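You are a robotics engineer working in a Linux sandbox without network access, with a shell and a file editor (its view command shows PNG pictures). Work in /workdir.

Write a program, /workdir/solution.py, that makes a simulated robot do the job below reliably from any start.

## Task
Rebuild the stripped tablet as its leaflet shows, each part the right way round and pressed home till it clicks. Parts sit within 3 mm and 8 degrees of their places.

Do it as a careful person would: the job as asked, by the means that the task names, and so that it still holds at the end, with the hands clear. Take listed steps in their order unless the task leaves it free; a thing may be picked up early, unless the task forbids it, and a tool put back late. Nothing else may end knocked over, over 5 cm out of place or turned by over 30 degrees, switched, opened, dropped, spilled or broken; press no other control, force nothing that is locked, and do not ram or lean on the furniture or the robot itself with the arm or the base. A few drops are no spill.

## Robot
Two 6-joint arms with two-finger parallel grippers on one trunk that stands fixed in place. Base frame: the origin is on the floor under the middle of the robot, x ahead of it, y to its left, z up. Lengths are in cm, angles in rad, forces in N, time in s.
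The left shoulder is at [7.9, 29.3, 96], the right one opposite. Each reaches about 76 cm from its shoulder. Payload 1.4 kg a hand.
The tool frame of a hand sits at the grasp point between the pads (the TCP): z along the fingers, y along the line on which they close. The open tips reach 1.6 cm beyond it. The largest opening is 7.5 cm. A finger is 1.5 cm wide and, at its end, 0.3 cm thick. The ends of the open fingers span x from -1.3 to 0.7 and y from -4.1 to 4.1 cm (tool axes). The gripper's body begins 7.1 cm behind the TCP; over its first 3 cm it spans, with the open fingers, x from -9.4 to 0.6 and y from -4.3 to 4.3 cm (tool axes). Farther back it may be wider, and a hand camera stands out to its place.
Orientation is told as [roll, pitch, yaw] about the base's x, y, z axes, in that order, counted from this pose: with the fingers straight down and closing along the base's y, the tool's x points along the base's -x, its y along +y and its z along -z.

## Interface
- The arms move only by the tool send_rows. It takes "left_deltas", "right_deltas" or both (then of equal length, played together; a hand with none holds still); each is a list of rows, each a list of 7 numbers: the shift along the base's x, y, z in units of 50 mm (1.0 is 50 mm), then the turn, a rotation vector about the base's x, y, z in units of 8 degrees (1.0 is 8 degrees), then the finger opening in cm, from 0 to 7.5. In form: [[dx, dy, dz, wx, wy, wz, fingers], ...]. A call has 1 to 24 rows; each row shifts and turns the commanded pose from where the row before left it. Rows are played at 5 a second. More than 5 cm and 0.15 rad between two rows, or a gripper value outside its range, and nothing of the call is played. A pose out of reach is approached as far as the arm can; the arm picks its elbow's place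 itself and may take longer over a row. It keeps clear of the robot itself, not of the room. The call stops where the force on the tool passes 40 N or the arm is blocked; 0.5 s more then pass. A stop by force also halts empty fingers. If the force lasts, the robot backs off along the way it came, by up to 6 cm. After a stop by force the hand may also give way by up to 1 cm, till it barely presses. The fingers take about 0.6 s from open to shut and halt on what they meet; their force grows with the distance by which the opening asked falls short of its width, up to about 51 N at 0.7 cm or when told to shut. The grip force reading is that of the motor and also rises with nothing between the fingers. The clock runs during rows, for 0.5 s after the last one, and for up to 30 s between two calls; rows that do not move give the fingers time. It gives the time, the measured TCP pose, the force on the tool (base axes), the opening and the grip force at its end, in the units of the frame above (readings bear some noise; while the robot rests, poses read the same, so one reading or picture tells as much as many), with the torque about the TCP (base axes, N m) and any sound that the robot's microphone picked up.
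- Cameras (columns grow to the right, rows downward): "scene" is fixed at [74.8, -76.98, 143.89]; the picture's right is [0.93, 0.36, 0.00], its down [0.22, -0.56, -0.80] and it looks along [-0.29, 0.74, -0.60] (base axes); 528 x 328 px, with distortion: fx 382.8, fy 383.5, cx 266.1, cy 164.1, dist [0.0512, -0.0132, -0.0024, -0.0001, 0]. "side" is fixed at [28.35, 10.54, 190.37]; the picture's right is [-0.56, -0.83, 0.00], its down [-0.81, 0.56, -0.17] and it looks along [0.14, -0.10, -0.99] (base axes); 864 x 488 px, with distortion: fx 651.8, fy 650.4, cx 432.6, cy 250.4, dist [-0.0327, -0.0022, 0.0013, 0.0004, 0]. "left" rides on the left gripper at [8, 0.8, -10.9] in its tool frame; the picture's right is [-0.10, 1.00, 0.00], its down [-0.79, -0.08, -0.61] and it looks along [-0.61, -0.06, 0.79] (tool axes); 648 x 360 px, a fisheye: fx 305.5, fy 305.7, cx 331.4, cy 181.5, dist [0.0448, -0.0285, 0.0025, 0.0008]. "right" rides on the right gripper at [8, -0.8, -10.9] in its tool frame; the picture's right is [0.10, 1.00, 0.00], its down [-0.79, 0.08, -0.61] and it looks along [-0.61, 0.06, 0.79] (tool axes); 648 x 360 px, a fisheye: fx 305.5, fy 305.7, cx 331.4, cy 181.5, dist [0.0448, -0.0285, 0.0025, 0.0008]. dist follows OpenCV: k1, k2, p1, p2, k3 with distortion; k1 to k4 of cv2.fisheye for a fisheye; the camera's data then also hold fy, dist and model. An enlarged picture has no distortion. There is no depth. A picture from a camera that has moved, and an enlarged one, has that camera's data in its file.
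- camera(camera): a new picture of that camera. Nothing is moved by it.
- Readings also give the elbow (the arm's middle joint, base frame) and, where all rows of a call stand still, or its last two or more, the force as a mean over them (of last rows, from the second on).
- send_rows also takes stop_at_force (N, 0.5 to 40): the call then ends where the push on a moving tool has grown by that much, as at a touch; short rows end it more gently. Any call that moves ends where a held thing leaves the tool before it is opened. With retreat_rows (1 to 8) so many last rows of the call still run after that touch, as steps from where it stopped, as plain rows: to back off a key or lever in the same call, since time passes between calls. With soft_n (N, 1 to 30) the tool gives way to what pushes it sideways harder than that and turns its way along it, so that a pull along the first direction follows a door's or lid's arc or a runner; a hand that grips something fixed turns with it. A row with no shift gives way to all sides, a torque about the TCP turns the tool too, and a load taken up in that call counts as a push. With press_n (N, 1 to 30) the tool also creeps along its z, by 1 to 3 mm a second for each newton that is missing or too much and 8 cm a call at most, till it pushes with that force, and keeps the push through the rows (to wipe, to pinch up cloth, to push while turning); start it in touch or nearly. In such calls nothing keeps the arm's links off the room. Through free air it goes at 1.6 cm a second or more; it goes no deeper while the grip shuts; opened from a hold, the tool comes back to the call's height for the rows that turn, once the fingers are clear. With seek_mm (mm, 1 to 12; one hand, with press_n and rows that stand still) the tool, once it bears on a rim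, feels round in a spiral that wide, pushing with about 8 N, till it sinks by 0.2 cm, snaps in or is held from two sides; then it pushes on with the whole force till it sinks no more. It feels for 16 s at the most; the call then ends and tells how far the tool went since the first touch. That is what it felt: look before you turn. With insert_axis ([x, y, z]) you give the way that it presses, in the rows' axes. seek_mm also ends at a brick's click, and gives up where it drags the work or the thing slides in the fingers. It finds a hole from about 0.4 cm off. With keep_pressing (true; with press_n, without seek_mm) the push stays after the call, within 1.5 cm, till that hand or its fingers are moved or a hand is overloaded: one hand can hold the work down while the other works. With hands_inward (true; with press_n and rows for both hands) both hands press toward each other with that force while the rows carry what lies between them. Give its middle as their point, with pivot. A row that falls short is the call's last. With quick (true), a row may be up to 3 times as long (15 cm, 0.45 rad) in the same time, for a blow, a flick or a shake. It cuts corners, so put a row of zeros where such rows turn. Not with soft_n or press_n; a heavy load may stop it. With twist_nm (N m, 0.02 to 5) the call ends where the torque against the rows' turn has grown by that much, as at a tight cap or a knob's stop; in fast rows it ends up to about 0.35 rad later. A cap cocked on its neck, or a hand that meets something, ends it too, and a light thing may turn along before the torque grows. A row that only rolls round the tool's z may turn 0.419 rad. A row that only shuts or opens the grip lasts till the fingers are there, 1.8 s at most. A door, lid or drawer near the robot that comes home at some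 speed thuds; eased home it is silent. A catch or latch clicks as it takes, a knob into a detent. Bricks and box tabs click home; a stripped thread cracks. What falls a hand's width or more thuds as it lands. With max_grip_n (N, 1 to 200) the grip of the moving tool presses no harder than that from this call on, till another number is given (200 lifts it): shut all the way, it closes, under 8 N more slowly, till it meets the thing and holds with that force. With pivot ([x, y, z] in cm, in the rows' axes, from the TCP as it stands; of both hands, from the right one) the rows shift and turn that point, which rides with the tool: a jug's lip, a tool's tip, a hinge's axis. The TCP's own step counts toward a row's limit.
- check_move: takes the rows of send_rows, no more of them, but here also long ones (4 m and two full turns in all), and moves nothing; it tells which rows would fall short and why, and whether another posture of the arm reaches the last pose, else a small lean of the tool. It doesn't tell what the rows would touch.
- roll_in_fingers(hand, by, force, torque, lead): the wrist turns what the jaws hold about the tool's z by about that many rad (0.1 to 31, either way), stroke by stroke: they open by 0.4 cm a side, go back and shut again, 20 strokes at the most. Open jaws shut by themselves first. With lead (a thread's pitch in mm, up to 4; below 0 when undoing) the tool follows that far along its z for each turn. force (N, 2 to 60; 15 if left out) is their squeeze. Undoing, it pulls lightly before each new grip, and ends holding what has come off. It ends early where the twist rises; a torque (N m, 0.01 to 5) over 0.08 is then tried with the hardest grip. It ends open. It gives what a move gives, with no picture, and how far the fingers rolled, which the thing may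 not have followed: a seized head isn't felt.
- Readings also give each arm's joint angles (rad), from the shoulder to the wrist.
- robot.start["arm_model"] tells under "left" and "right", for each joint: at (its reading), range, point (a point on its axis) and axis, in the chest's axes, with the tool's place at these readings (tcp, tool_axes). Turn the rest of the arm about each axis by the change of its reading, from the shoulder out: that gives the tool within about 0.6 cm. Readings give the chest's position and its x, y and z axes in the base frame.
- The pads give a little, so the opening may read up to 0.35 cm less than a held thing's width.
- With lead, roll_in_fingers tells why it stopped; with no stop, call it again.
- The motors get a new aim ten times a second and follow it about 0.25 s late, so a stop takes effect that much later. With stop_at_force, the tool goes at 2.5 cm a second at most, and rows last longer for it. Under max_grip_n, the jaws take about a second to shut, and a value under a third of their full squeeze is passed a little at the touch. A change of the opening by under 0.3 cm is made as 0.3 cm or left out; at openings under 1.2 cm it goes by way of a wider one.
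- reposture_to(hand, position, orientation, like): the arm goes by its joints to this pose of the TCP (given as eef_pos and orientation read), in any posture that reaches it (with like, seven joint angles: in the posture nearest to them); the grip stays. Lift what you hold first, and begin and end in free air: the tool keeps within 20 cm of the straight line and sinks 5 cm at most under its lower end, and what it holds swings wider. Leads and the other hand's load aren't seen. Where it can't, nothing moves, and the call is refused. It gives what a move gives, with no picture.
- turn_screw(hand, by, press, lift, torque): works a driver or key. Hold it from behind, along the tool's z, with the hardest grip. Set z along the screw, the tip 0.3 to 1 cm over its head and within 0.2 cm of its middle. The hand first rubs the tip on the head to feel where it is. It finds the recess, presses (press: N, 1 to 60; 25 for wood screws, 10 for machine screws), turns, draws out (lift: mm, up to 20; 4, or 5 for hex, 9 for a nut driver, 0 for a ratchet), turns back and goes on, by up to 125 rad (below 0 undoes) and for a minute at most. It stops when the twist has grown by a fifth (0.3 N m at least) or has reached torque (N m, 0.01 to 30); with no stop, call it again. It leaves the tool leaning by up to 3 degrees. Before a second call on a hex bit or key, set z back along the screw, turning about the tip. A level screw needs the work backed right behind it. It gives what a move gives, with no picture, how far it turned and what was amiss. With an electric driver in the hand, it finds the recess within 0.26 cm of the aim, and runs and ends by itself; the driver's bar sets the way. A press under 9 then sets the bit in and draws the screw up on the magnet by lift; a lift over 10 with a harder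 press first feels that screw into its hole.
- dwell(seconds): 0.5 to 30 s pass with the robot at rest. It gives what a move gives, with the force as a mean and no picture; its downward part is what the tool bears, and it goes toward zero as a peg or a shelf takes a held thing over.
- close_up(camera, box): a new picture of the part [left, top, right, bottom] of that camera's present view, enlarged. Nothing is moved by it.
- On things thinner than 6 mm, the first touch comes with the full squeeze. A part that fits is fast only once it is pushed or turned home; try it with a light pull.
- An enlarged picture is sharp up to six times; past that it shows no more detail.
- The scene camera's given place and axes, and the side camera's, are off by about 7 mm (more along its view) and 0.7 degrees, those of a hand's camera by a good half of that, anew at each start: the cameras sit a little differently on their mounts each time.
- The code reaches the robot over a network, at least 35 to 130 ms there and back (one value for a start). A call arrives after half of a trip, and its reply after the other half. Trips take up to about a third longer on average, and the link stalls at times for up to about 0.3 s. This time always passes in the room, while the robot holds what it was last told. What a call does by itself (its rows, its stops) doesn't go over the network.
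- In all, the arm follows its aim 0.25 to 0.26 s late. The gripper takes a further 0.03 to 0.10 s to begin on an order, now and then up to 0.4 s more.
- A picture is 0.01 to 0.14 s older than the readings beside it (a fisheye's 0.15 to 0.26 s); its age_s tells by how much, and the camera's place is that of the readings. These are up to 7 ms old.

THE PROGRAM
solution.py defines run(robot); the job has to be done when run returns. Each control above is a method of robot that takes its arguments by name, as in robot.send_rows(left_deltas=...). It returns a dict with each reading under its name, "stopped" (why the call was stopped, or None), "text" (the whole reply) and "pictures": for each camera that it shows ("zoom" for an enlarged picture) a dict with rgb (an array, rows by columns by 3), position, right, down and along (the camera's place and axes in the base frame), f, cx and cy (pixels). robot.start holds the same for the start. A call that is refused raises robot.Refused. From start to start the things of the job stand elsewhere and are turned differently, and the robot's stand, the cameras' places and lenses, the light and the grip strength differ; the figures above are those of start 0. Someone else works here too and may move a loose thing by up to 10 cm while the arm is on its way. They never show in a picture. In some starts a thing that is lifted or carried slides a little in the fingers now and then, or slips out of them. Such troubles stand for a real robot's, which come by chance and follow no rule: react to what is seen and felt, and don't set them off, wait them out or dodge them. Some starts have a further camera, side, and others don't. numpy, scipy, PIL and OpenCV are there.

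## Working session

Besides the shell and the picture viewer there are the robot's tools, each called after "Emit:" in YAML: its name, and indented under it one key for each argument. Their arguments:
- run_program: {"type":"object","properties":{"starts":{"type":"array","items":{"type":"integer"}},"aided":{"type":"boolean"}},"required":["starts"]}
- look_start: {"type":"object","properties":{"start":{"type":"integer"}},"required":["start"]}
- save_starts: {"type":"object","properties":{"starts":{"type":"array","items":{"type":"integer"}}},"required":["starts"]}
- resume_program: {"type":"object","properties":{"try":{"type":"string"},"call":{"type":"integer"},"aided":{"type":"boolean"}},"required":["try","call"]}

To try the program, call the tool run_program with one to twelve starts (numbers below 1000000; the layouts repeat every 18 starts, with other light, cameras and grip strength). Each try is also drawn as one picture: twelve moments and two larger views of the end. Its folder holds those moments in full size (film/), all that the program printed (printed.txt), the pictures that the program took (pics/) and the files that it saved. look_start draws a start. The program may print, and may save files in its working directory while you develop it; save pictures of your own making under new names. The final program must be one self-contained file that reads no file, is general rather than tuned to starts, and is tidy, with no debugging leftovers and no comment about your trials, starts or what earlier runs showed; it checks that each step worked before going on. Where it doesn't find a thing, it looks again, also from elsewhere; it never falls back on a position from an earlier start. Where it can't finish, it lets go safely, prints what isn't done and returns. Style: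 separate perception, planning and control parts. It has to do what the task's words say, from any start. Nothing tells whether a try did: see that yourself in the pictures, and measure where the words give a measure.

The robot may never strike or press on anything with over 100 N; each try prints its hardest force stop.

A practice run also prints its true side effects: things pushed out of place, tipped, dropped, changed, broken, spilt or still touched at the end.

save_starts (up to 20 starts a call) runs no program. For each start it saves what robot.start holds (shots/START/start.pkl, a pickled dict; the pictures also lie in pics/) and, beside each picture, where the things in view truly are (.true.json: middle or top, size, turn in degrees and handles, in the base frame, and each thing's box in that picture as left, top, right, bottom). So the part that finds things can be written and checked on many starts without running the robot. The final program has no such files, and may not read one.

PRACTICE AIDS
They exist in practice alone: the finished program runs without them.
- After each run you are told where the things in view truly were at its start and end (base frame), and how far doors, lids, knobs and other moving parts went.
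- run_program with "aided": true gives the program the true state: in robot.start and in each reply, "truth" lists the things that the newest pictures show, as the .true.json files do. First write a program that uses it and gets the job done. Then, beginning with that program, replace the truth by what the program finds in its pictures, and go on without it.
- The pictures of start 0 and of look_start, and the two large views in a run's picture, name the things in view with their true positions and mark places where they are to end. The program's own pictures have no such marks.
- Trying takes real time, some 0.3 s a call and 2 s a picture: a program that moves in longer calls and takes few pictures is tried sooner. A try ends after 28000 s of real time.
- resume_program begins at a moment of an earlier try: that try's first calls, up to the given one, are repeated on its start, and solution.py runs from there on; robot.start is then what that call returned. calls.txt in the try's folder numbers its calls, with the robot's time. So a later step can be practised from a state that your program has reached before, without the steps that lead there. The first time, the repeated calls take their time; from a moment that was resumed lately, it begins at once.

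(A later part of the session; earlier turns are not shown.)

```bash
cd /workdir; cat src/25_scene.py src/30_kinematics.py src/35_planner.py
```

```text
def spread(model):
    """The search's pixels per cm and step of yaw that suit a model's size."""
    density = np.clip(12 / np.sqrt(model.radius), 2.0, 12.0)
    return density, 2.2 / (model.radius * density)


def misfit(model, A, B):
    """How far a model's corners lie from each other at two poses, along B's x or y at the most."""
    return np.abs(apply(inv(B) @ A, model.corners) - model.corners)[:, :2].max()


class Thing:
    """A model at a pose in an anchor's frame; while a hand holds it, in that hand's frame."""

    def __init__(self, kind, anchor, local=np.eye(4), firm=True):
        self.kind, self.model = kind, MODELS[kind]
        self.anchor, self.local, self.holder = anchor, local, None
        self.firm = firm        # it lies level at a known height
        self.fixed = False      # it has clicked home
        self.lost = False       # it has to be looked for, starting where it was

    @property
    def pose(self):
        return self.anchor.pose @ self.local

    def rest(self, anchor, T, firm):
        self.anchor, self.local, self.holder = anchor, inv(anchor.pose) @ T, None
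        self.firm, self.lost = firm, False


class Scene:
    """Everything found so far, kept up to date from the hands' pictures."""

    def __init__(self):
        self.things, self.bases = [], {}

    def add(self, *arguments):
        self.things.append(Thing(*arguments))
        return self.things[-1]

    def add_base(self, name, T):
        """The shell, or a tray with the parts that belong on its pedestals."""
        self.bases[name] = self.add(name, Anchor(T))
        for kind, x, y in TRAYS.get(name, []):
            if kind != "battery":
                self.add(kind, self.bases[name].anchor, flat(x, y, PEDESTAL))

    def move_anchor(self, anchor, T):
        moved = Anchor(levelled(T, anchor.pose[2, 3]))
        for thing in self.things:
            if thing.anchor is anchor:
                thing.anchor = moved

    def nearest_anchor(self, T):
        def distance(base):
            return np.linalg.norm(np.maximum(np.abs((inv(base.pose) @ T)[:2, 3]) - base.model.size[:2] / 2, 0))
        return min(self.bases.values(), key=distance).anchor

    def lying(self, skip=()):
        return [t for t in self.things if not t.holder and not t.lost and t not in skip]

    def ground(self, points, skip=()):
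        """The height of whatever is topmost at each point, the mat at the least."""
        heights = np.full(len(points), MAT_TOP)
        for thing in self.lying(skip):
            T = thing.pose
            if np.linalg.norm(points[:, :2] - T[:2, 3], axis=1).min() < thing.model.radius + 0.5:
                local = apply(inv(T), points)
                heights = np.maximum(heights, points[:, 2] + thing.model.height(local) - local[:, 2])
        return heights

    def under(self, model, T, skip=(), margin=0.0):
        """The ground's heights over a model's footprint, widened by a margin."""
        x, y = (np.linspace(-half, half, int(half / 0.2) + 3) for half in model.size[:2] / 2 + margin)
        return self.ground(apply(T, np.stack(np.broadcast_arrays(x[:, None], y, 0), -1).reshape(-1, 3)), skip)

    # -- looking

    def bodies(self, arm, camera, skip):
        """The known things but those to skip, in the camera's frame."""
        held = [(t.model, inv(arm.mount) @ t.local) for t in self.things if arm and t.holder is arm and t not in skip]
        return held + [(t.model, inv(camera) @ t.pose) for t in self.lying(skip)]

    def sight(self, arm, picture, anchor, skip=(), reach=0.0):
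        """Tell the arm where it is from the things that rest on an anchor, searching for them
        within `reach` if need be. False if they don't show."""
        members = [t for t in self.lying(skip) if t.anchor is anchor and t.firm]
        believed = arm.hand(anchor)
        camera, pivot = believed @ arm.mount, flat(*believed[:3, 3])
        group = [(t.model, inv(pivot) @ t.pose) for t in members]
        context = self.bodies(arm, camera, members)
        sigma = (2, 2, 2, 0.1, 0.1, 0.1)

        def starts():
            yield inv(camera) @ pivot, 0.5
            yield inv(camera) @ pivot, 1.5
            yaws = yaw_of(anchor.pose) + np.linspace(-0.16, 0.16, 5)
            for rise in (0, 1.2, -1.2, 2.4, -2.4) if reach else ():
                centre = anchor.pose[:3, 3] + (0, 0, rise)
                for _, T in search(picture, camera, [(t.model, t.local) for t in members], centre, reach, yaws, 3, count=2):
                    yield inv(camera) @ T @ inv(anchor.pose) @ pivot, 1.2

        best = None
        for guess, slack in starts():
            result = fit(picture, group, guess, sigma, context, slack)
            if slack > 1:
                result = fit(picture, group, guess, sigma, context, 0.3, result.pose)
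            if best is None or result.score * result.count > best.score * best.count:
                best = result
            if best.score > 0.62 and best.count > 150:
                break
        TRACE("sight", arm, picture, [(m, best.pose @ P) for m, P in group], context, best)  # DEV
        if best.score < 0.5 or best.count < 150:
            return False
        hand = pivot @ inv(best.pose) @ inv(arm.mount)
        if anchor is not self.bases["shell"].anchor and arm.belief.knows(anchor) and apart(hand, believed) > 2.0:
            self.move_anchor(anchor, believed @ inv(hand) @ anchor.pose)
            raise Setback("a tray has moved")
        arm.belief.note(arm.q, anchor, hand, best.covariance + np.diag(np.repeat([0.005, 0.0005], 3) ** 2))
        return True

    def measure(self, arm, picture, thing, expected, sigma, slack):
        """Fit a thing that is expected at a pose in its anchor's frame, or in the hand that
        holds it. The result's pose is in that same frame."""
        camera = arm.camera(thing.anchor)
        frame = inv(arm.mount) if thing.holder is arm else inv(camera) @ thing.anchor.pose
        context = self.bodies(arm, camera, [thing])
        result = fit(picture, [(thing.model, np.eye(4))], frame @ expected, sigma, context, slack)
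        TRACE("measure " + thing.kind, arm, picture, [(thing.model, result.pose)], context, result)  # DEV
        quality = result.score * min(1.0, result.count / 25, 3 * likeness(picture, thing.model, result.pose))
        return result._replace(pose=inv(frame) @ result.pose, score=quality)

    def hunt(self, picture, camera, kind, centre, reach):
        """Things of a kind that show within reach of a place and are not known yet, as (quality, pose)."""
        model = MODELS[kind]
        density, stride = spread(model)
        yaws = np.linspace(-np.pi, np.pi, int(2 * np.pi / stride), endpoint=False)
        group, eye, found = [(model, np.eye(4))], camera[:3, 3], []
        middle = np.r_[centre[:2], MAT_TOP + 0.5]
        for _, rough in search(picture, camera, group, middle, reach, yaws, density, (MAT, GREY), 8):
            ray = rough[:3, 3] - eye
            places = [pose(eye + ray * (z - eye[2]) / ray[2], rough[:3, :3]) for z in MAT_TOP + np.arange(0, 2.1, 0.2)]
            guess = next((T for T in places if T[2, 3] > np.percentile(self.under(model, T), 75) - 0.12), places[-1])
            result = max((fit(picture, group, inv(camera) @ guess @ flat(0, 0, 0, flip), (1, 1, 0.25, 0.07, 0.07, 0.2),
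                              slack=2 / density) for flip in (0, np.pi)), key=lambda r: r.score * r.count)
            T = camera @ result.pose
            quality = result.score * min(1.0, result.count / 40) * likeness(picture, model, result.pose) ** 0.5
            TRACE("hunt %s q=%.2f" % (kind, quality), None, picture, [(model, result.pose)], [], result) if quality > 0.3 else 0  # DEV
            known = any(apart(t.pose, T) < 0.6 * min(model.radius, t.model.radius) and t.kind == kind for t in self.lying())
            if quality > 0.4 and not known and tilt_of(T) < 0.6:
                found.append((quality, T))
        return sorted(found, key=lambda item: -item[0])


# ============================================================================
# Planning
# ============================================================================

JOINTS = [0, 1, 3, 4, 5, 6]     # the six real joints among the seven readings
DOWN = np.diag([-1.0, 1.0, -1.0])   # the tool's axes with the fingers straight down
OPEN = 7.5                      # the fingers' widest opening
STIFFNESS = np.array([8000, 8000, 8000, 1000, 1000, 1000.0])    # of the joints, in N cm per radian
SIGHT_LINE = np.array([-0.41, 0, 0.91])     # through the middle of the close view, in the hand's axes


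class Chain:
    """One arm: a turning base, three joints in its plane, and two at the wrist."""

    def __init__(self, start, side):
        model = start["arm_model"][side]
        chest = pose(start["chest position"], np.array(start["chest axes"]).T)
        self.limits = np.array(model["range"])[JOINTS]
        self.points = apply(chest, np.array(model["point"])[JOINTS])
        self.axes = unit(np.array(model["axis"])[JOINTS] @ chest[:3, :3].T)
        self.tool = chest @ pose(model["tcp"], Rotation.from_matrix(np.array(model["tool_axes"]).T).as_matrix())
        self.tool, self.points, self.axes = self.frames(-np.array(model["at"])[JOINTS])
        self.wrist = np.array([self.points[5, 0], self.points[4, 1], self.points[4, 2]])

    def frames(self, q):
        """The tool's pose and every joint's point and axis at the angles q."""
        T, points, axes = np.eye(4), [], []
        for point, axis, angle in zip(self.points, self.axes, q):
            points.append(apply(T, point))
            axes.append(T[:3, :3] @ axis)
            R = turn(axis * angle)
            T = T @ pose(point - R @ point, R)
        return T @ self.tool, np.array(points), np.array(axes)

    def forward(self, q):
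        return self.frames(q)[0]

    def jacobian(self, q):
        """Shift of the TCP and turn of the tool (base axes) per radian of each joint."""
        T, points, axes = self.frames(q)
        return np.vstack([np.cross(axes, T[:3, 3] - points).T, axes.T])

    def lever(self, q, point):
        """Shift of a point that rides with the tool, per radian of each joint."""
        _, points, axes = self.frames(q)
        return np.cross(axes, point - points).T

    def inverse(self, T):
        """Joint angles for a tool pose, and the room left to the nearest limit:
        cm of stretch, or tenths of a radian at a joint. Below zero it is out of reach."""
        base, shoulder, elbow, forearm = self.points[:4]
        wrist = apply(T @ inv(self.tool), self.wrist)
        azimuth = np.arctan2(wrist[1] - base[1], wrist[0] - base[0])
        plane = turn((0, 0, -azimuth))
        z = plane @ T[:3, 2]
        lean = np.arctan2(z[0], z[2]) % (2 * np.pi)
        span = (plane @ (wrist - base) + base - shoulder
                - (self.wrist[2] - forearm[2]) * np.array([np.sin(lean), 0, np.cos(lean)]))[[0, 2]]
        upper, lower = (elbow - shoulder)[[0, 2]], (forearm - elbow)[[0, 2]]
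        a, b, c = (np.linalg.norm(v) for v in (upper, lower, span))
        bend = np.arccos(np.clip((c * c - a * a - b * b) / (2 * a * b), -1, 1))
        q = np.zeros(6)
        q[0] = azimuth * self.axes[0, 2]
        q[1] = np.arctan2(*span) - np.arctan2(b * np.sin(bend), a + b * np.cos(bend))
        q[2] = bend - np.arctan2(*lower)
        q[3] = lean - q[1] - q[2]
        q[4] = np.arccos(np.clip(z[1] * self.tool[1, 2], -1, 1))
        R = turn((0, 0, azimuth)) @ turn((0, lean, 0)) @ turn(self.axes[4] * q[4])
        q[5] = rotvec(R.T @ T[:3, :3] @ self.tool[:3, :3].T) @ self.axes[5]
        margins = np.minimum(q - self.limits[:, 0], self.limits[:, 1] - q)
        return q, min(a + b - c, 10 * margins.min())

    def solve(self, T):
        """Joint angles that match a pose within reach exactly."""
        q = self.inverse(T)[0]
        for _ in range(2):
            now = self.forward(q)
            error = np.r_[T[:3, 3] - now[:3, 3], rotvec(T[:3, :3] @ now[:3, :3].T)]
            q = q + np.clip(np.linalg.lstsq(self.jacobian(q), error, rcond=1e-5)[0], -0.01, 0.01)
        return q


def leaning(yaw, pitch, spin=0.0):
    """The hand's axes with the fingers leaning by `pitch` towards the direction `yaw`."""
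    return turn((0, 0, yaw)) @ turn((0, -pitch, 0)) @ DOWN @ turn((0, 0, spin))


def self_clearance(tool):
    """How far the hand's camera stays from the robot's shoulders and platform."""
    x, y, z = apply(tool, CAMERA)
    return min(np.hypot(x - 6, abs(y) - 30) - 13, max(x - 20.5, z - 92))


Grip = namedtuple("Grip", "cost hand width")    # the hand's pose in the part's frame
Hold = namedtuple("Hold", "cost arm grip pose opening")     # a grip on a part at a pose
Poke = namedtuple("Poke", "cost arm hand tip")  # closed fingers; `tip` is their lowest point in the hand

CAMERA = (8.0, 0, -10.9)        # in the tool's frame
FINGER_THICKNESS = 0.35
BULK = np.array([(x, side * y, z) for side in (-1, 1) for x, y, z in (
    (0.3, 4.3, -8.7), (-9.9, 4.3, -8.7), (2, 6.5, -12), (-6, 6.5, -12), (11.3, 2.5, -10.2), (11.3, 0.5, -10.2))])
BLADE = np.array([(x, 0, -depth) for depth in (0, 0.4, 1.0, 2.5)
                  for x in np.linspace(0, -FINGER_END - 1.02 * depth, 4)])


def grips(kind):
    """Every way of taking a part from above, the handiest first."""
    handling = HANDLING[kind]
    size = handling.size or MODELS[kind].size[:2]
    found = []
    for quarter, degrees in itertools.product(range(4), (0, 10, 20, 28, 34, 38, -10, -20, -30)):
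        length, width = size[quarter % 2], size[1 - quarter % 2]
        if width > OPEN - 1:
            continue
        pitch, yaw = np.radians(degrees), quarter * np.pi / 2
        back = np.interp(degrees, (-30, -20, 0, 10, 20, 35), (0.9, 0.85, 0.5, 0.4, 0.25, 0.08))
        height = np.mean(handling.tips) + FINGER_END * max(0, -np.sin(pitch))
        for offset in (length / 2 - 1) * np.array((0, -0.5, 0.5, -1, 1) if length > 3.4 else (0,)):
            cost = np.interp(degrees, (-30, -10, 0, 10, 20, 28, 38), (3.5, 1.0, 0.1, 0, 0.4, 1.2, 3.0))
            cost += 0.35 * abs(offset) + 0.5 * (width > length + 1)
            hand = pose(turn((0, 0, yaw)) @ (offset - back, 0, height), leaning(yaw, pitch))
            found.append(Grip(cost, hand, width))
    return sorted(found, key=lambda grip: grip.cost)


class Planner:
    """Chooses hands, grips and resting places by what they cost in reach and room."""

    HANDOVER = 5.0      # the cost of laying a part down on the way

    def __init__(self, scene, arms):
        self.scene, self.arms = scene, arms

    def stance(self, arm, hand, anchor, skip=()):
        """What it costs an arm to hold its hand at a pose; None if it can't."""
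        if arm.chain.inverse(hand @ inv(HAND))[1] < -3:
            return None
        tool = arm.belief.tool(hand, anchor, 1)
        q, room = arm.chain.inverse(tool)
        if room < 0.55 or arm.chain.inverse(lifted(tool, 5))[1] < 0.3 or self_clearance(tool) < 0:
            return None
        bulk = apply(hand, BULK)
        if (bulk[:, 2] - self.scene.ground(bulk, skip)).min() < 0.35:
            return None
        return 1.2 * max(0, 2.5 - room) + 2 * max(0, abs(q[4] - np.pi / 2) - 0.6) + 0.15 * abs(q[5])

    def finger_room(self, thing, hand, width):
        """How far each finger can stand off a part before it meets something."""
        offsets = np.arange(0.06, 1.7, 0.12)
        points = np.array([BLADE + (0, side * (width / 2 + offset), 0) for offset in offsets for side in (-1, 1)])
        points = apply(hand, points.reshape(-1, 3))
        ground = self.scene.ground(points, [thing])
        depth = np.where(ground > MAT_TOP, ground - points[:, 2], 0).reshape(len(offsets), -1).max(1)
        return np.r_[offsets[depth > 0.2], 1.8][0] - 0.06 - FINGER_THICKNESS

    def hold(self, arm, thing, grip, T, anchor, picking):
        """The hold of a grip on a thing at the pose T; None if the arm can't get there."""
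        cost = self.stance(arm, T @ grip.hand, anchor, [thing])
        if cost is None:
            return None
        room = self.finger_room(thing, T @ grip.hand, grip.width)
        gap = np.clip(room - 0.2, 0.35, 1.0) if picking else np.clip(room - 0.15, 0.2, 0.8)
        cost += 2 * max(0, (0.9 if picking else 0.6) - room) + 25 * max(0, (0.35 if picking else 0.15) - room)
        return Hold(cost, arm, grip, T, min(OPEN, grip.width + 2 * gap))

    def holds(self, thing, T, anchor, picking, options=None):
        options = options or itertools.product(self.arms, grips(thing.kind))
        return [h for h in (self.hold(arm, thing, grip, T, anchor, picking) for arm, grip in options) if h]

    def landing(self, thing, start, goal, anchor):
        """The best hold with which a grip ends at the goal. A part that is out of
        level reach is put down on its near edge and let fall flat."""
        options = []
        for roll in (0, 0.05, 0.1, 0.15, 0.2, 0.25, 0.3, 0.36):
            drop = start.grip.width * np.sin(roll)
            for side in (-1, 1) if roll else (1,):
                across = unit(start.grip.hand[:3, 1] * (1, 1, 0)) * side
                edge = pose(-across * start.grip.width / 2)
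                T = goal @ edge @ pose(rot=turn(np.cross(across, (0, 0, roll)))) @ inv(edge)
                end = self.hold(start.arm, thing, start.grip, T, anchor, False)
                if end:
                    options.append(end._replace(cost=end.cost + 6 * drop + 12 * roll))
            if options and (not roll or len(options) > 2) or thing.kind != "main board":
                break
        return min(options, key=lambda h: h.cost, default=None)

    def resting_places(self, thing, off_shell):
        """Level, free places to lay a thing down for a while, with their anchors."""
        shell, model, places = self.scene.bases["shell"], thing.model, []
        if thing.kind == "cover":
            for name, yaw in itertools.product(TRAYS, np.radians(np.arange(0, 360, 30))):
                tray = self.scene.bases[name]
                T = tray.pose @ flat(0, 0, 0, yaw)
                places.append((levelled(T, self.scene.under(model, T, [thing]).max() - 0.7), tray.anchor))
            return places
        spots = [(x, y) for x in range(-20, 21, 4) for y in (-12.5, 12.5)]
        spots += [(x, y) for x in (-17, 17) for y in (-8, -4, 0, 4)]
        spots += [] if off_shell else [(x, -1.2) for x in (-4, 0, 4)]
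        for (x, y), yaw in itertools.product(spots, np.radians(np.arange(0, 360, 45))):
            T = shell.pose @ flat(x, y, 0, yaw)
            if np.abs(apply(flat(x, y, 0, yaw), model.corners)[:, 1]).max() < 16.5:
                heights = self.scene.under(model, T, [thing], 0.7)
                if np.ptp(heights) < 0.05:
                    places.append((levelled(T, heights.max()), shell.anchor))
        return places

    def route(self, thing, goal, held=None, aside=False):
        """The next leg of a thing's way to the goal as (hold at its start, hold at its end,
        the end's anchor, whether that is the goal); None if no hand can take it."""
        shell = self.scene.bases["shell"].anchor
        starts = [held] if held else self.holds(thing, thing.pose, thing.anchor, True)
        starts = sorted((s._replace(cost=s.cost + s.grip.cost) for s in starts), key=lambda h: h.cost)
        best, bound = None, np.inf
        for start in () if aside else starts:
            end = self.landing(thing, start, goal, shell) if start.cost < bound else None
            if end and start.cost + end.cost < bound:
                best, bound = (start, end, shell, True), start.cost + end.cost
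        if not starts or bound < starts[0].cost + self.HANDOVER + 2:
            return best
        lasts = [self.landing(thing, Hold(0, arm, grip, None, None), goal, shell)
                 for arm, grip in itertools.product(self.arms, grips(thing.kind))]
        lasts = sorted((h._replace(cost=h.cost + h.grip.cost) for h in lasts if h), key=lambda h: h.cost)
        for T, anchor in self.resting_places(thing, aside or thing.kind == "battery"):
            if not held and apart(T, thing.pose) < 3 and abs(wrap(yaw_of(T) - yaw_of(thing.pose))) < 0.4:
                continue
            onward = self.cheapest(thing, lasts, T, anchor, True, 20)
            rest = onward[0] if onward else 25 + 4 * abs(wrap(yaw_of(T) - yaw_of(goal))) + 0.2 * T[0, 3]
            rest += self.HANDOVER + 0.03 * apart(T, goal)
            first = self.cheapest(thing, starts, T, anchor, False, bound - rest)
            if first:
                best, bound = (*first[1:], anchor, False), first[0] + rest
        return best

    def cheapest(self, thing, holds, T, anchor, picking, bound):
        """Of holds sorted by cost, the one whose grip also does best at T, as (cost, it, its hold at T)."""
        best = None
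        for hold in holds:
            if hold.cost >= bound:
                break
            other = self.hold(hold.arm, thing, hold.grip, T, anchor, picking)
            if other and hold.cost + other.cost < bound:
                bound = hold.cost + other.cost
                best = bound, hold, other
        return best

    def poke(self, thing, point, force, prefer=None):
        """The best way to put closed fingers on a point of a thing and push down; None if there is none."""
        options = []
        for arm, degrees, swing, spin in itertools.product(
                self.arms, (0, 10, 20, 28, 34, 40, 46, 52), (0, -0.4, 0.4), np.radians(np.arange(-90, 91, 30))):
            outward = point - arm.chain.points[0]
            R = leaning(np.arctan2(outward[1], outward[0]) + swing, np.radians(degrees), spin)
            ends = np.array([(x, y, 0) for x in (0, -FINGER_END) for y in (-0.33, 0.33)])
            tip = np.average(ends, 0, np.exp(-ends @ R[2] / 0.05))
            hand = pose(point - R @ tip, R)
            cost = (degrees / 20) ** 2 + abs(swing) + 0.4 * abs(spin) + 0.04 * np.hypot(*outward[:2])
            options.append(Poke(cost + 1.5 * (arm is not prefer), arm, hand, tip))
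        best = None
        for option in sorted(options, key=lambda o: o.cost):
            if best and option.cost >= best.cost:
                break
            cost = self.stance(option.arm, option.hand, thing.anchor)
            if cost is None:
                continue
            chain = option.arm.chain
            q = chain.inverse(option.arm.belief.tool(option.hand, thing.anchor, 1))[0]
            aim = chain.forward(q - force * chain.lever(q, point)[2] / STIFFNESS)
            blade = apply(option.hand, np.vstack([BLADE + (0, y, 0) for y in (-0.5, 0.5)]))
            cost += option.cost + 10 * max(0, (self.scene.ground(blade, [thing]) - blade[:, 2]).max() + 0.05)
            cost += max(0, -self_clearance(aim)) + 5 * max(0, -chain.inverse(aim)[1])
            if best is None or cost < best.cost:
                best = option._replace(cost=cost)
        return best

    def vantage(self, point, anchor, distance, arms=None, heading=None):
        """An arm and a hand pose from which a point shows in the middle of the close view."""
        best = None
        for arm, degrees, yaw, extra in itertools.product(
                arms or self.arms, (0, -12, 12, 24), np.radians(np.arange(-120, 121, 20)), (0, 6, 14)):
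            cost = abs(degrees) / 12 + extra / 4 + 3 * abs(wrap(yaw - heading) if heading is not None else 0)
            cost += 0.02 * np.linalg.norm(point[:2] - arm.chain.points[0, :2]) + 0.5 * arm.parked
            if best and cost >= best[0]:
                continue
            R = leaning(yaw, np.radians(degrees))
            hand = pose(point - R @ (arm.mount[:3, 3] + (distance + extra) * SIGHT_LINE), R)
            stance = self.stance(arm, hand, anchor)
            if stance is not None and (best is None or cost + stance < best[0]):
                best = cost + stance, arm, hand
        return best and best[1:]
```

```bash
cd /workdir; cat src/40_arm.py src/50_skills.py
```

```text
# ============================================================================
# Control
# ============================================================================

PLAY = np.array([0.010, 0.028, 0.015, 0.019, 0.019, 0.014])     # how far a sliding joint trails its aim
BACKLASH = np.array([0.0027, 0, 0, 0, 0, 0])                    # how far a link may stay behind its motor
CLOSE_VIEW = [200, 10, 460, 200]                                # the fingertips and what lies round them


class Arm:
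    """One arm, steered joint by joint so that each joint's friction can be made up for."""

    def __init__(self, robot, side):
        self.robot, self.side = robot, side
        self.chain = Chain(robot.start, side)
        self.belief = Belief(self.chain)
        self.q = None
        self.read(robot.start)
        self.command, self.aim, self.opening = self.tool, self.q, OPEN
        self.mount = inv(self.tool @ HAND) @ Picture(robot.start["pictures"][side]).told
        self.play = np.array([PLAY, PLAY])      # going up, going down
        self.parked, self.clicks = False, 0

    # -- readings

    def read(self, reply):
        """Joint angles, sharpened by the finer reading of the tool's pose."""
        q, position, angles, self.width = (np.array(reply[f"{self.side}_{name}"], float)
                                           for name in ("joint angles", "eef_pos", "orientation", "width"))
        q, R = q[JOINTS], Rotation.from_euler("xyz", angles).as_matrix() @ DOWN
        now, scale = self.chain.forward(q), np.repeat([0.1, 1.0], 3)
        error = np.r_[position - now[:3, 3], rotvec(R @ now[:3, :3].T)] * scale
        J = self.chain.jacobian(q) * scale[:, None]
        q = q + np.linalg.solve(J.T @ J + np.eye(6), J.T @ error)
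        self.q = q if self.q is None else np.clip(self.q, q - BACKLASH, q + BACKLASH)
        self.tool = self.chain.forward(self.q)

    def hand(self, anchor):
        return self.belief.hand(self.q, anchor)

    def camera(self, anchor):
        return self.hand(anchor) @ self.mount

    def picture(self, view=CLOSE_VIEW):
        picture = Picture(self.robot.close_up(camera=self.side, box=view)["pictures"]["zoom"])
        hide_hand(picture, self.mount, self.width)
        return picture

    def lever(self, anchor, point):
        """Shift of a point (in the hand's frame) per radian of each joint."""
        wrist = apply(inv(self.chain.tool @ HAND), self.chain.wrist)
        reach = self.hand(anchor)[:3, :3] @ (point - wrist)
        return self.chain.lever(self.q, apply(self.tool @ HAND, wrist) + reach)

    # -- raw motion

    def play_rows(self, rows, **options):
        """Returns what cut the rows short, if anything did."""
        reply = self.robot.send_rows(**{f"{self.side}_deltas": rows}, **options)
        self.read(reply)
        lines = reply["text"].splitlines()
        self.clicks += sum("heard" in line and ("snap" in line or "click" in line) for line in lines)
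        [LOG("   HEARD", line) for line in lines if "heard" in line]  # DEV
        return reply["stopped"] or next((line for line in lines if "out of reach" in line), None)

    def send(self, aims, **options):
        """Play joint aims, one a row."""
        rows, stride = [], 2.95 if options.get("quick") else 0.98
        for aim in aims:
            T = self.chain.forward(aim)
            shift, spin = T[:3, 3] - self.command[:3, 3], rotvec(T[:3, :3] @ self.command[:3, :3].T)
            count = int(max(np.linalg.norm(shift) / 5, np.linalg.norm(spin) / 0.15) / stride) + 1
            rows += [(np.r_[shift / 5, np.degrees(spin) / 8] / count).tolist() + [self.opening]] * count
            self.command = T
        self.aim = aims[-1]
        for first in range(0, len(rows), 24):
            trouble = self.play_rows(rows[first:first + 24], **options)
            if trouble:
                self.recover()
                raise Setback(trouble)

    def recover(self):
        """After a stop the command is lost: draw back and set it anew."""
        for _ in range(3):
            outward = (self.tool[:3, 3] - self.chain.points[0]) * (1, 1, 0)
            away = unit(unit(outward) * np.clip((38 - np.linalg.norm(outward)) / 25, -0.6, 0.6) + (0, 0, 1))
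            self.play_rows([[*(0.25 * away).tolist(), 0, 0, 0, self.opening]] * 4)
            if self.reposture(pose(away) @ self.tool):
                return
        self.command = self.tool

    def reposture(self, T):
        """Go to a tool pose in one swing; this also tells where the command stands."""
        angles = Rotation.from_matrix(T[:3, :3] @ DOWN).as_euler("xyz")
        try:
            reply = self.robot.reposture_to(hand=self.side, position=T[:3, 3].tolist(), orientation=angles.tolist())
        except self.robot.Refused:
            return False
        self.read(reply)
        self.command, self.aim = T, self.chain.solve(T)
        return not reply["stopped"]

    def fingers(self, opening, **options):
        self.opening = float(np.clip(opening, 0, OPEN))
        self.send([self.aim], **options)

    # -- motion that makes up for friction

    def lead(self, direction):
        """How far the aim must run ahead of joints that are to move that way, or to stay."""
        return np.where(direction > 0, self.play[0], np.where(direction < 0, -self.play[1], (self.play[0] - self.play[1]) / 2))

    def rest(self):
        """The aim at which no joint is urged either way."""
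        return self.q + self.lead(np.zeros(6))

    def follow(self, path, load=None):
        """Move through joint angles, one a row, and come to rest at the last.
        `load` is added to the aims; without one the move also measures the friction."""
        path = np.array([self.q, *path])
        direction, aims, run = np.zeros(6), [], np.zeros(6)
        for k in range(1, len(path)):
            ahead = path[min(k + 2, len(path) - 1)] - path[k - 1]
            turning = np.where(np.abs(ahead) > 0.003, np.sign(ahead), direction)
            run = np.where(turning == direction, run, 0) + np.abs(path[k] - path[k - 1])
            direction = turning
            aims.append(path[k] + self.lead(direction) + (0 if load is None else load))
        self.send(aims + aims[-1:])
        if load is None:
            lag = np.clip((self.aim - self.q) * direction, 0.3 * PLAY, 2.2 * PLAY)
            for row, way in enumerate((1, -1)):
                self.play[row] += np.where((direction == way) & (run > 0.015), 0.35 * (lag - self.play[row]), 0)

    def line(self, start, end, pace):
        """Joint angles from start to end, eased, with the tool's height changing evenly
        and its camera clear of the robot."""
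        A, B = self.chain.forward(start), self.chain.forward(end)
        length = max(np.linalg.norm(B[:3, 3] - A[:3, 3]) / pace, np.abs(end - start).max() / 0.11)
        path = []
        for share in np.linspace(0, 1, int(1.25 * length) + 3)[1:-1]:
            share = 0.5 * share + 0.25 * (1 - np.cos(np.pi * share))
            T = self.chain.forward(start + share * (end - start))
            T[2, 3] = A[2, 3] + share * (B[2, 3] - A[2, 3])
            T[:2, 3] += unit(T[:2, 3] - self.chain.points[0, :2]) * max(0, -1 - self_clearance(T))
            path.append(self.chain.inverse(T)[0])
        return path + [end]

    def glide(self, goal, pace=1.5, load=None):
        self.follow(self.line(self.q, goal, pace), load)

    def travel(self, above, goal):
        """Straight up to one posture and across to another."""
        rise = self.line(self.q, above, 2.0) if np.abs(above - self.q).max() > 0.004 else []
        self.follow(rise + self.line(above, goal, 4.0))

    def nudge(self, steps):
        """Turn stuck wrist joints by a few milliradians with short pulses."""
        if np.abs(steps).max() > 0.024:
            steps = steps * (np.abs(steps) > 0.008)
            return self.follow([self.q + steps / 2, self.q + steps])
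        way, count = np.sign(steps) * (np.abs(steps) > 0.0008), int(np.abs(steps).max() / 0.008) + 1
        self.send([self.q + self.lead(way) + way * (0.007 + 2.8 * np.abs(steps) / count), self.rest()] * count)

    def sink(self, depth):
        """Lower the tool (or raise it) by the shoulder alone, while friction holds the other joints."""
        run = np.eye(6)[1] * -depth / self.chain.jacobian(self.q)[2, 1]
        start, count = self.q + self.lead(np.sign(run)), int(abs(depth) / 0.35) + 2
        self.send([start + run * min(1, k / count) for k in range(1, count + 2)])

    def ramp(self, aim, count):
        self.send([self.aim + (aim - self.aim) * min(1, k / count) for k in range(1, count + 2)])


Tolerance = namedtuple("Tolerance", "along across height tilt yaw")     # across is the way the fingers close
WIDE_VIEW = [150, 0, 510, 220]
PARKING = 26, 48, 96            # x, distance from the middle, z


class Skills:
    """What the hands can do with a thing, each under the eye of their cameras."""

    def __init__(self, robot):
        self.scene = Scene()
        self.arms = [Arm(robot, side) for side in ("left", "right")]
        self.planner = Planner(self.scene, self.arms)
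        self.watcher = None     # a hand that looks on while the other works

    @property
    def shell(self):
        return self.scene.bases["shell"].anchor

    # -- getting about

    def park(self, arm):
        x, y, z = PARKING
        y *= np.sign(arm.chain.points[0, 1])
        above = lifted(arm.tool, np.clip(86 - arm.tool[2, 3], 0, 8))
        arm.travel(arm.chain.solve(above), arm.chain.solve(pose((x, y, z), leaning(np.sign(y) * 0.7, 0))))
        arm.parked = True

    def go(self, arm, hand, anchor, load=0.0):
        """Take the hand to a pose, low over whatever is on the way; `load` hangs below the fingertips."""
        for other in self.arms:
            if other is not arm and other is not self.watcher and not other.parked:
                self.park(other)
        here, arm.parked = arm.hand(anchor), False
        if apart(here, hand) > 2.5 or np.linalg.norm(rotvec(inv(here) @ hand)) > 0.3:
            way = np.linspace(here[:2, 3], hand[:2, 3], 12)
            tops = [t.pose[2, 3] + t.model.high[2] for t in self.scene.lying()
                    if np.linalg.norm(way - t.pose[:2, 3], axis=1).min() < 16]
            height = max(tops + [MAT_TOP + 1.2]) + 2.6 + load
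            ends = [lifted(T, max(0, height - T[2, 3])) for T in (here, hand)]
            arm.travel(*(arm.belief.joints(T, anchor) for T in ends))
            if hand[2, 3] > height - 0.3:
                return
        self.glide(arm, hand, anchor)

    def glide(self, arm, hand, anchor):
        tool = arm.belief.tool(hand, anchor)
        if arm.chain.inverse(tool)[1] < 0.15:
            raise Setback("out of reach")
        arm.glide(arm.chain.solve(tool))

    def servo(self, arm, anchor, look, target, point, tolerance, hover=0.0, tries=14):
        """Look and step till a point of the hand (in its own frame) is where target() wants it.
        With `hover` it ends that much higher, on the arc along which the shoulder will lower it."""
        gain, last = np.ones(6), np.zeros(6)
        for count in range(tries + 1):
            look()
            tool = arm.belief.tool(target(), anchor)
            if arm.chain.inverse(tool)[1] < 0.15:
                raise Setback("out of reach")
            goal, lever = arm.chain.solve(tool), arm.lever(anchor, point)
            spin = arm.chain.jacobian(arm.q)[3:]
            across = unit(arm.tool[:3, 1] * (1, 1, 0))
            shift = lever - np.outer(lever[:, 1] / lever[2, 1], lever[2]) * (hover > 0)
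            weights = np.vstack([np.cross(across, (0, 0, 1)) @ shift / tolerance.along, across @ shift / tolerance.across,
                                 spin[:2] / tolerance.tilt, spin[2] / tolerance.yaw])
            error, excess = weights @ (goal - arm.q), lever[2] @ (arm.q - goal) - hover
            LOG("      servo", (error * (tolerance.along, tolerance.across, tolerance.tilt, tolerance.tilt, tolerance.yaw)).round(3), "z %.2f" % excess, "|e| %.1f" % np.linalg.norm(error))  # DEV
            level = abs(excess) < tolerance.height * (1 + 0.04 * count)
            if np.linalg.norm(error) < 1.2 + 0.05 * count and level or count == tries:
                return
            steps, wrist = np.zeros(6), weights[:, 3:]
            steps[3:] = np.linalg.solve(wrist.T @ wrist + 100 * np.eye(3), wrist.T @ error)
            if np.linalg.norm(error - weights @ steps) > 0.9 + 0.04 * count or abs(excess) > 1.5:
                goal[1] += hover / lever[2, 1]
                arm.glide(goal)
                gain, last = np.ones(6), np.zeros(6)
            elif not level:
                arm.sink(excess)
            else:
                stuck = (steps * last > 0) & (np.abs(steps) > 0.6 * np.abs(last))
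                gain, last = np.where(stuck, np.minimum(1.6 * gain, 3.0), 1.0), steps
                arm.nudge(steps + np.clip((gain - 1) * steps, -0.005, 0.005))

    # -- looking

    def observe(self, arm, thing, reach=0.0):
        """Take a picture and update where a lying thing is, and the hand with it."""
        picture = arm.picture()
        sighted = self.scene.sight(arm, picture, thing.anchor, [thing], reach)
        height, tilt = (0.03, 0.006) if sighted and thing.firm else (0.3, 0.04)
        for slack, spin in ((0.35, 0.1), (1.2, 0.3)):
            result = self.scene.measure(arm, picture, thing, thing.local, (slack, slack, height, tilt, tilt, spin), slack)
            if result.score > 0.55:
                thing.local = levelled(result.pose, thing.local[2, 3]) if sighted and thing.firm else result.pose
                return
        thing.lost = True
        found = self.scene.hunt(picture, arm.camera(thing.anchor), thing.kind, thing.pose[:3, 3], 4.0)
        if not found or found[0][0] < 0.55:
            raise Setback(f"the {thing.kind} is not where it was")
        thing.rest(thing.anchor, found[0][1], False)

    def inspect(self, arm, thing):
        """Take a picture and update where the hand is, and a held thing in it."""
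        self.check_grip(arm, thing)
        picture = arm.picture()
        self.scene.sight(arm, picture, thing.anchor, reach=4.0 * (thing.kind != "cover"))
        result = self.scene.measure(arm, picture, thing, thing.local, (0.08, 0.08, 0.02, 0.02, 0.02, 0.04), 0.2)
        if result.score < 0.6 or misfit(thing.model, result.pose, thing.local) > 0.12:
            loose = self.scene.measure(arm, picture, thing, thing.local, (0.5, 0.5, 0.15, 0.15, 0.15, 0.1), 0.9)
            result = loose if loose.score > result.score - 0.03 else result
        if result.score > 0.45:
            thing.local = result.pose

    def watch(self, arm, thing):
        """The other hand's view of a thing that hides the shell from the hand that holds it."""
        eye, picture = self.watcher, self.watcher.picture(WIDE_VIEW)
        held = thing.holder is arm
        expected = inv(self.shell.pose) @ arm.hand(self.shell) @ thing.local if held else thing.local
        result = max((self.scene.measure(eye, picture, thing, expected, (1, 1, 0.5, 0.05, 0.05, 0.05), slack)
                      for slack in (0.4, 1.5)), key=lambda r: r.score)
        if result.score < 0.4:
            raise Setback(f"the {thing.kind} does not show")
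        if held:
            noise = np.diag(np.repeat([0.01, 0.001], 3) ** 2)
            arm.belief.note(arm.q, self.shell, self.shell.pose @ result.pose @ inv(thing.local), noise)
        else:
            thing.local = result.pose

    def check_grip(self, arm, thing):
        if arm.width < min(HANDLING[thing.kind].size or thing.model.size[:2]) - 0.55:
            thing.rest(thing.anchor, levelled(arm.hand(thing.anchor) @ thing.local, MAT_TOP), False)
            thing.lost = True
            raise Setback(f"the {thing.kind} is not in the fingers")

    def look_at(self, point, anchor, distance, view=CLOSE_VIEW, **choice):
        """Take a hand to where it sees a point. Returns the arm, its picture and whether the anchor showed."""
        vantage = self.planner.vantage(point, anchor, distance, **choice)
        if vantage is None:
            raise Setback("nowhere to look from")
        arm, hand = vantage
        arm.opening = OPEN
        self.go(arm, hand, anchor)
        picture = arm.picture(view)
        return arm, picture, self.scene.sight(arm, picture, anchor, reach=7.0)

    # -- handling

    def pick(self, hold, thing):
        """Close the fingers on a thing, and find how it sits in them."""
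        arm, grip, anchor = hold.arm, hold.grip, thing.anchor
        low, high = HANDLING[thing.kind].tips
        hover, gap = thing.model.high[2] - (low + high) / 2 + 0.45, (hold.opening - grip.width) / 2
        middle = np.array([-FINGER_END / 2, 0, 0])

        def target():
            return thing.pose @ grip.hand

        def look():
            self.observe(arm, thing)

        arm.opening = hold.opening
        self.go(arm, lifted(target(), hover + 3), anchor)
        self.observe(arm, thing, 5.0)
        if misfit(thing.model, thing.pose, hold.pose) > 2.0:
            raise Setback(f"the {thing.kind} has moved")
        self.glide(arm, lifted(target(), hover), anchor)
        tilt = min(0.06, 0.15 / grip.width)
        self.servo(arm, anchor, look, target, middle, Tolerance(0.2, min(0.2, 0.4 * gap), 0.3, tilt, 0.04), hover)
        excess = arm.hand(anchor)[2, 3] - target()[2, 3]
        if thing.model.high[2] < 0.45 and np.median(self.scene.under(thing.model, thing.pose, [thing], 0.5)[:8]) > thing.pose[2, 3] - 0.3:
            arm.sink(excess + 0.35)     # a thin part on flat ground is taken with the tips on that ground
        else:
            arm.sink(excess)
            self.servo(arm, anchor, look, target, middle, Tolerance(0.35, 0.25, (high - low) / 2, 2 * tilt, 0.08), tries=5)
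        self.close(arm, thing)
        arm.sink(-0.9)
        self.check_grip(arm, thing)

    def close(self, arm, thing):
        arm.fingers(0, max_grip_n=40 if thing.kind == "cover" else 22)
        arm.send([arm.rest()])
        self.observe(arm, thing)
        thing.local, thing.holder = inv(arm.hand(thing.anchor)) @ thing.pose, arm
        LOG("   closed w %.2f" % arm.width, "tips at", inv(thing.local)[:3, 3])  # DEV
        self.check_grip(arm, thing)

    def release(self, arm, thing, opening, T, firm):
        arm.send([arm.rest()])
        arm.fingers(opening)
        thing.rest(thing.anchor, T, firm)

    def place(self, hold, thing, anchor, allowed):
        """Put a held thing down at the hold's pose, with no corner farther off than allowed."""
        arm, goal, model = hold.arm, hold.pose, thing.model
        thing.anchor, floor = anchor, apply(goal, model.corners)[:, 2].min()
        tolerance = Tolerance(0.45 * allowed, 0.45 * allowed, 0.2, min(0.05, 0.2 / model.radius), 0.4 * allowed / model.radius)
        hover = 0.5 + 0.03 * model.radius

        def target():
            return goal @ inv(thing.local)

        def held():
            return arm.hand(anchor) @ thing.local

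        def gap():
            return apply(held(), model.corners)[:, 2].min() - floor

        def look():
            self.watch(arm, thing) if self.watcher else self.inspect(arm, thing)

        if self.watcher:
            self.inspect(arm, thing)
        self.go(arm, lifted(target(), hover + 2.5), anchor, max(0, HANDLING[thing.kind].tips[1]) + 0.05 * model.radius)
        look()
        self.glide(arm, lifted(target(), hover), anchor)
        for attempt in range(5):
            self.servo(arm, anchor, look, target, thing.local[:3, 3], tolerance, hover)
            for _ in range(3):
                arm.sink(gap() + 0.25)
                look()
                LOG("   landed", unstep(inv(goal) @ held()), "gap %.2f" % gap())  # DEV
                if gap() < 0.13:
                    break
            if misfit(model, held(), goal) < allowed * (1 + 0.1 * attempt):
                break
            if attempt < 4:
                arm.sink(gap() - hover)
        self.release(arm, thing, hold.opening, levelled(held(), floor), thing.kind != "cover")
        self.glide(arm, lifted(arm.hand(anchor), model.high[2] - HANDLING[thing.kind].tips[0] + 0.8), anchor)
        self.watch(arm, thing) if self.watcher else self.observe(arm, thing)
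        LOG("   lies", unstep(inv(levelled(goal, floor)) @ thing.pose))  # DEV
        return arm

    def touch(self, poke, thing, point, look, precision):
        """Set closed fingers lightly on a point of a thing."""
        arm, anchor = poke.arm, thing.anchor
        offset = pose(-point()) @ poke.hand

        def target():
            return pose(point()) @ offset

        near = apart(arm.hand(anchor), target()) < 2.5
        if near:
            arm.fingers(0)
        arm.opening = 0.0
        self.go(arm, lifted(target(), 0.8 if near else 3.0), anchor)
        if not near:
            look()
            self.glide(arm, lifted(target(), 0.8), anchor)
        self.servo(arm, anchor, look, target, poke.tip, Tolerance(precision, precision, 0.45, 0.1, 0.2), 0.8)
        arm.sink(arm.hand(anchor)[2, 3] - target()[2, 3] + 0.35)
        return -arm.lever(anchor, poke.tip)[2] / STIFFNESS      # the aim's offset for each newton downwards

    def press(self, thing, spot, forces, prefer):
        """Push a thing down at a spot in short, ever firmer strokes till it clicks."""
        def point():
            return apply(thing.pose, (*spot, thing.model.height(np.array([spot], float))[0]))

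        def look():
            self.scene.sight(poke.arm, poke.arm.picture(), thing.anchor, reach=3.0)

        poke = self.planner.poke(thing, point(), max(forces), prefer)
        if poke is None:
            raise Setback(f"the {thing.kind} is out of reach")
        arm, clicks = poke.arm, poke.arm.clicks
        newton = self.touch(poke, thing, point, look, min(0.3, 0.15 * thing.model.size[:2].min()))
        base = arm.rest() + arm.lead(np.eye(6)[1]) * np.eye(6)[1]
        arm.ramp(base + 5 * newton, 2)
        for force in forces:
            if arm.clicks > clicks:
                break
            aims = [base + share * newton for share in (0.5 * force, force, force, force, 0.5 * force, 5)]
            arm.send(aims, quick=True)
            LOG("   pushed", force, "lag %.1f" % np.linalg.norm(arm.chain.forward(aims[1])[:3, 3] - arm.tool[:3, 3]), "tip", apply(inv(thing.pose) @ arm.hand(thing.anchor), poke.tip))  # DEV
        arm.ramp(arm.rest(), 2)
        arm.sink(-1.2)
        return arm

    def drag(self, thing, distance=8.0):
        """Slide a thing that no grip can reach towards the robot, under a fingertip."""
        inset = np.array([(x, y, 0) for x in (-1, 0, 1) for y in (-1, 0, 1)]) * np.maximum(thing.model.size / 2 - 1, 0)
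        inset[:, 2] = thing.model.height(inset)
        pokes = [(self.planner.poke(thing, apply(thing.pose, spot), 8), spot) for spot in inset]
        pokes = [(poke, spot) for poke, spot in pokes if poke]
        if not pokes:
            raise Setback(f"the {thing.kind} is out of reach")
        poke, spot = min(pokes, key=lambda item: item[0].cost)
        arm, anchor = poke.arm, thing.anchor
        newton = self.touch(poke, thing, lambda: apply(thing.pose, spot), lambda: self.observe(arm, thing, 5.0), 0.35)
        shift = pose(distance * unit((arm.chain.points[0] - thing.pose[:3, 3]) * (1, 1, 0)))
        arm.ramp(arm.aim + 6 * newton, 3)
        arm.glide(arm.belief.joints(shift @ arm.hand(anchor), anchor), 0.6, 6 * newton)
        arm.ramp(arm.rest(), 2)
        arm.sink(-2.0)
        thing.rest(anchor, shift @ thing.pose, False)
        thing.lost = True
```

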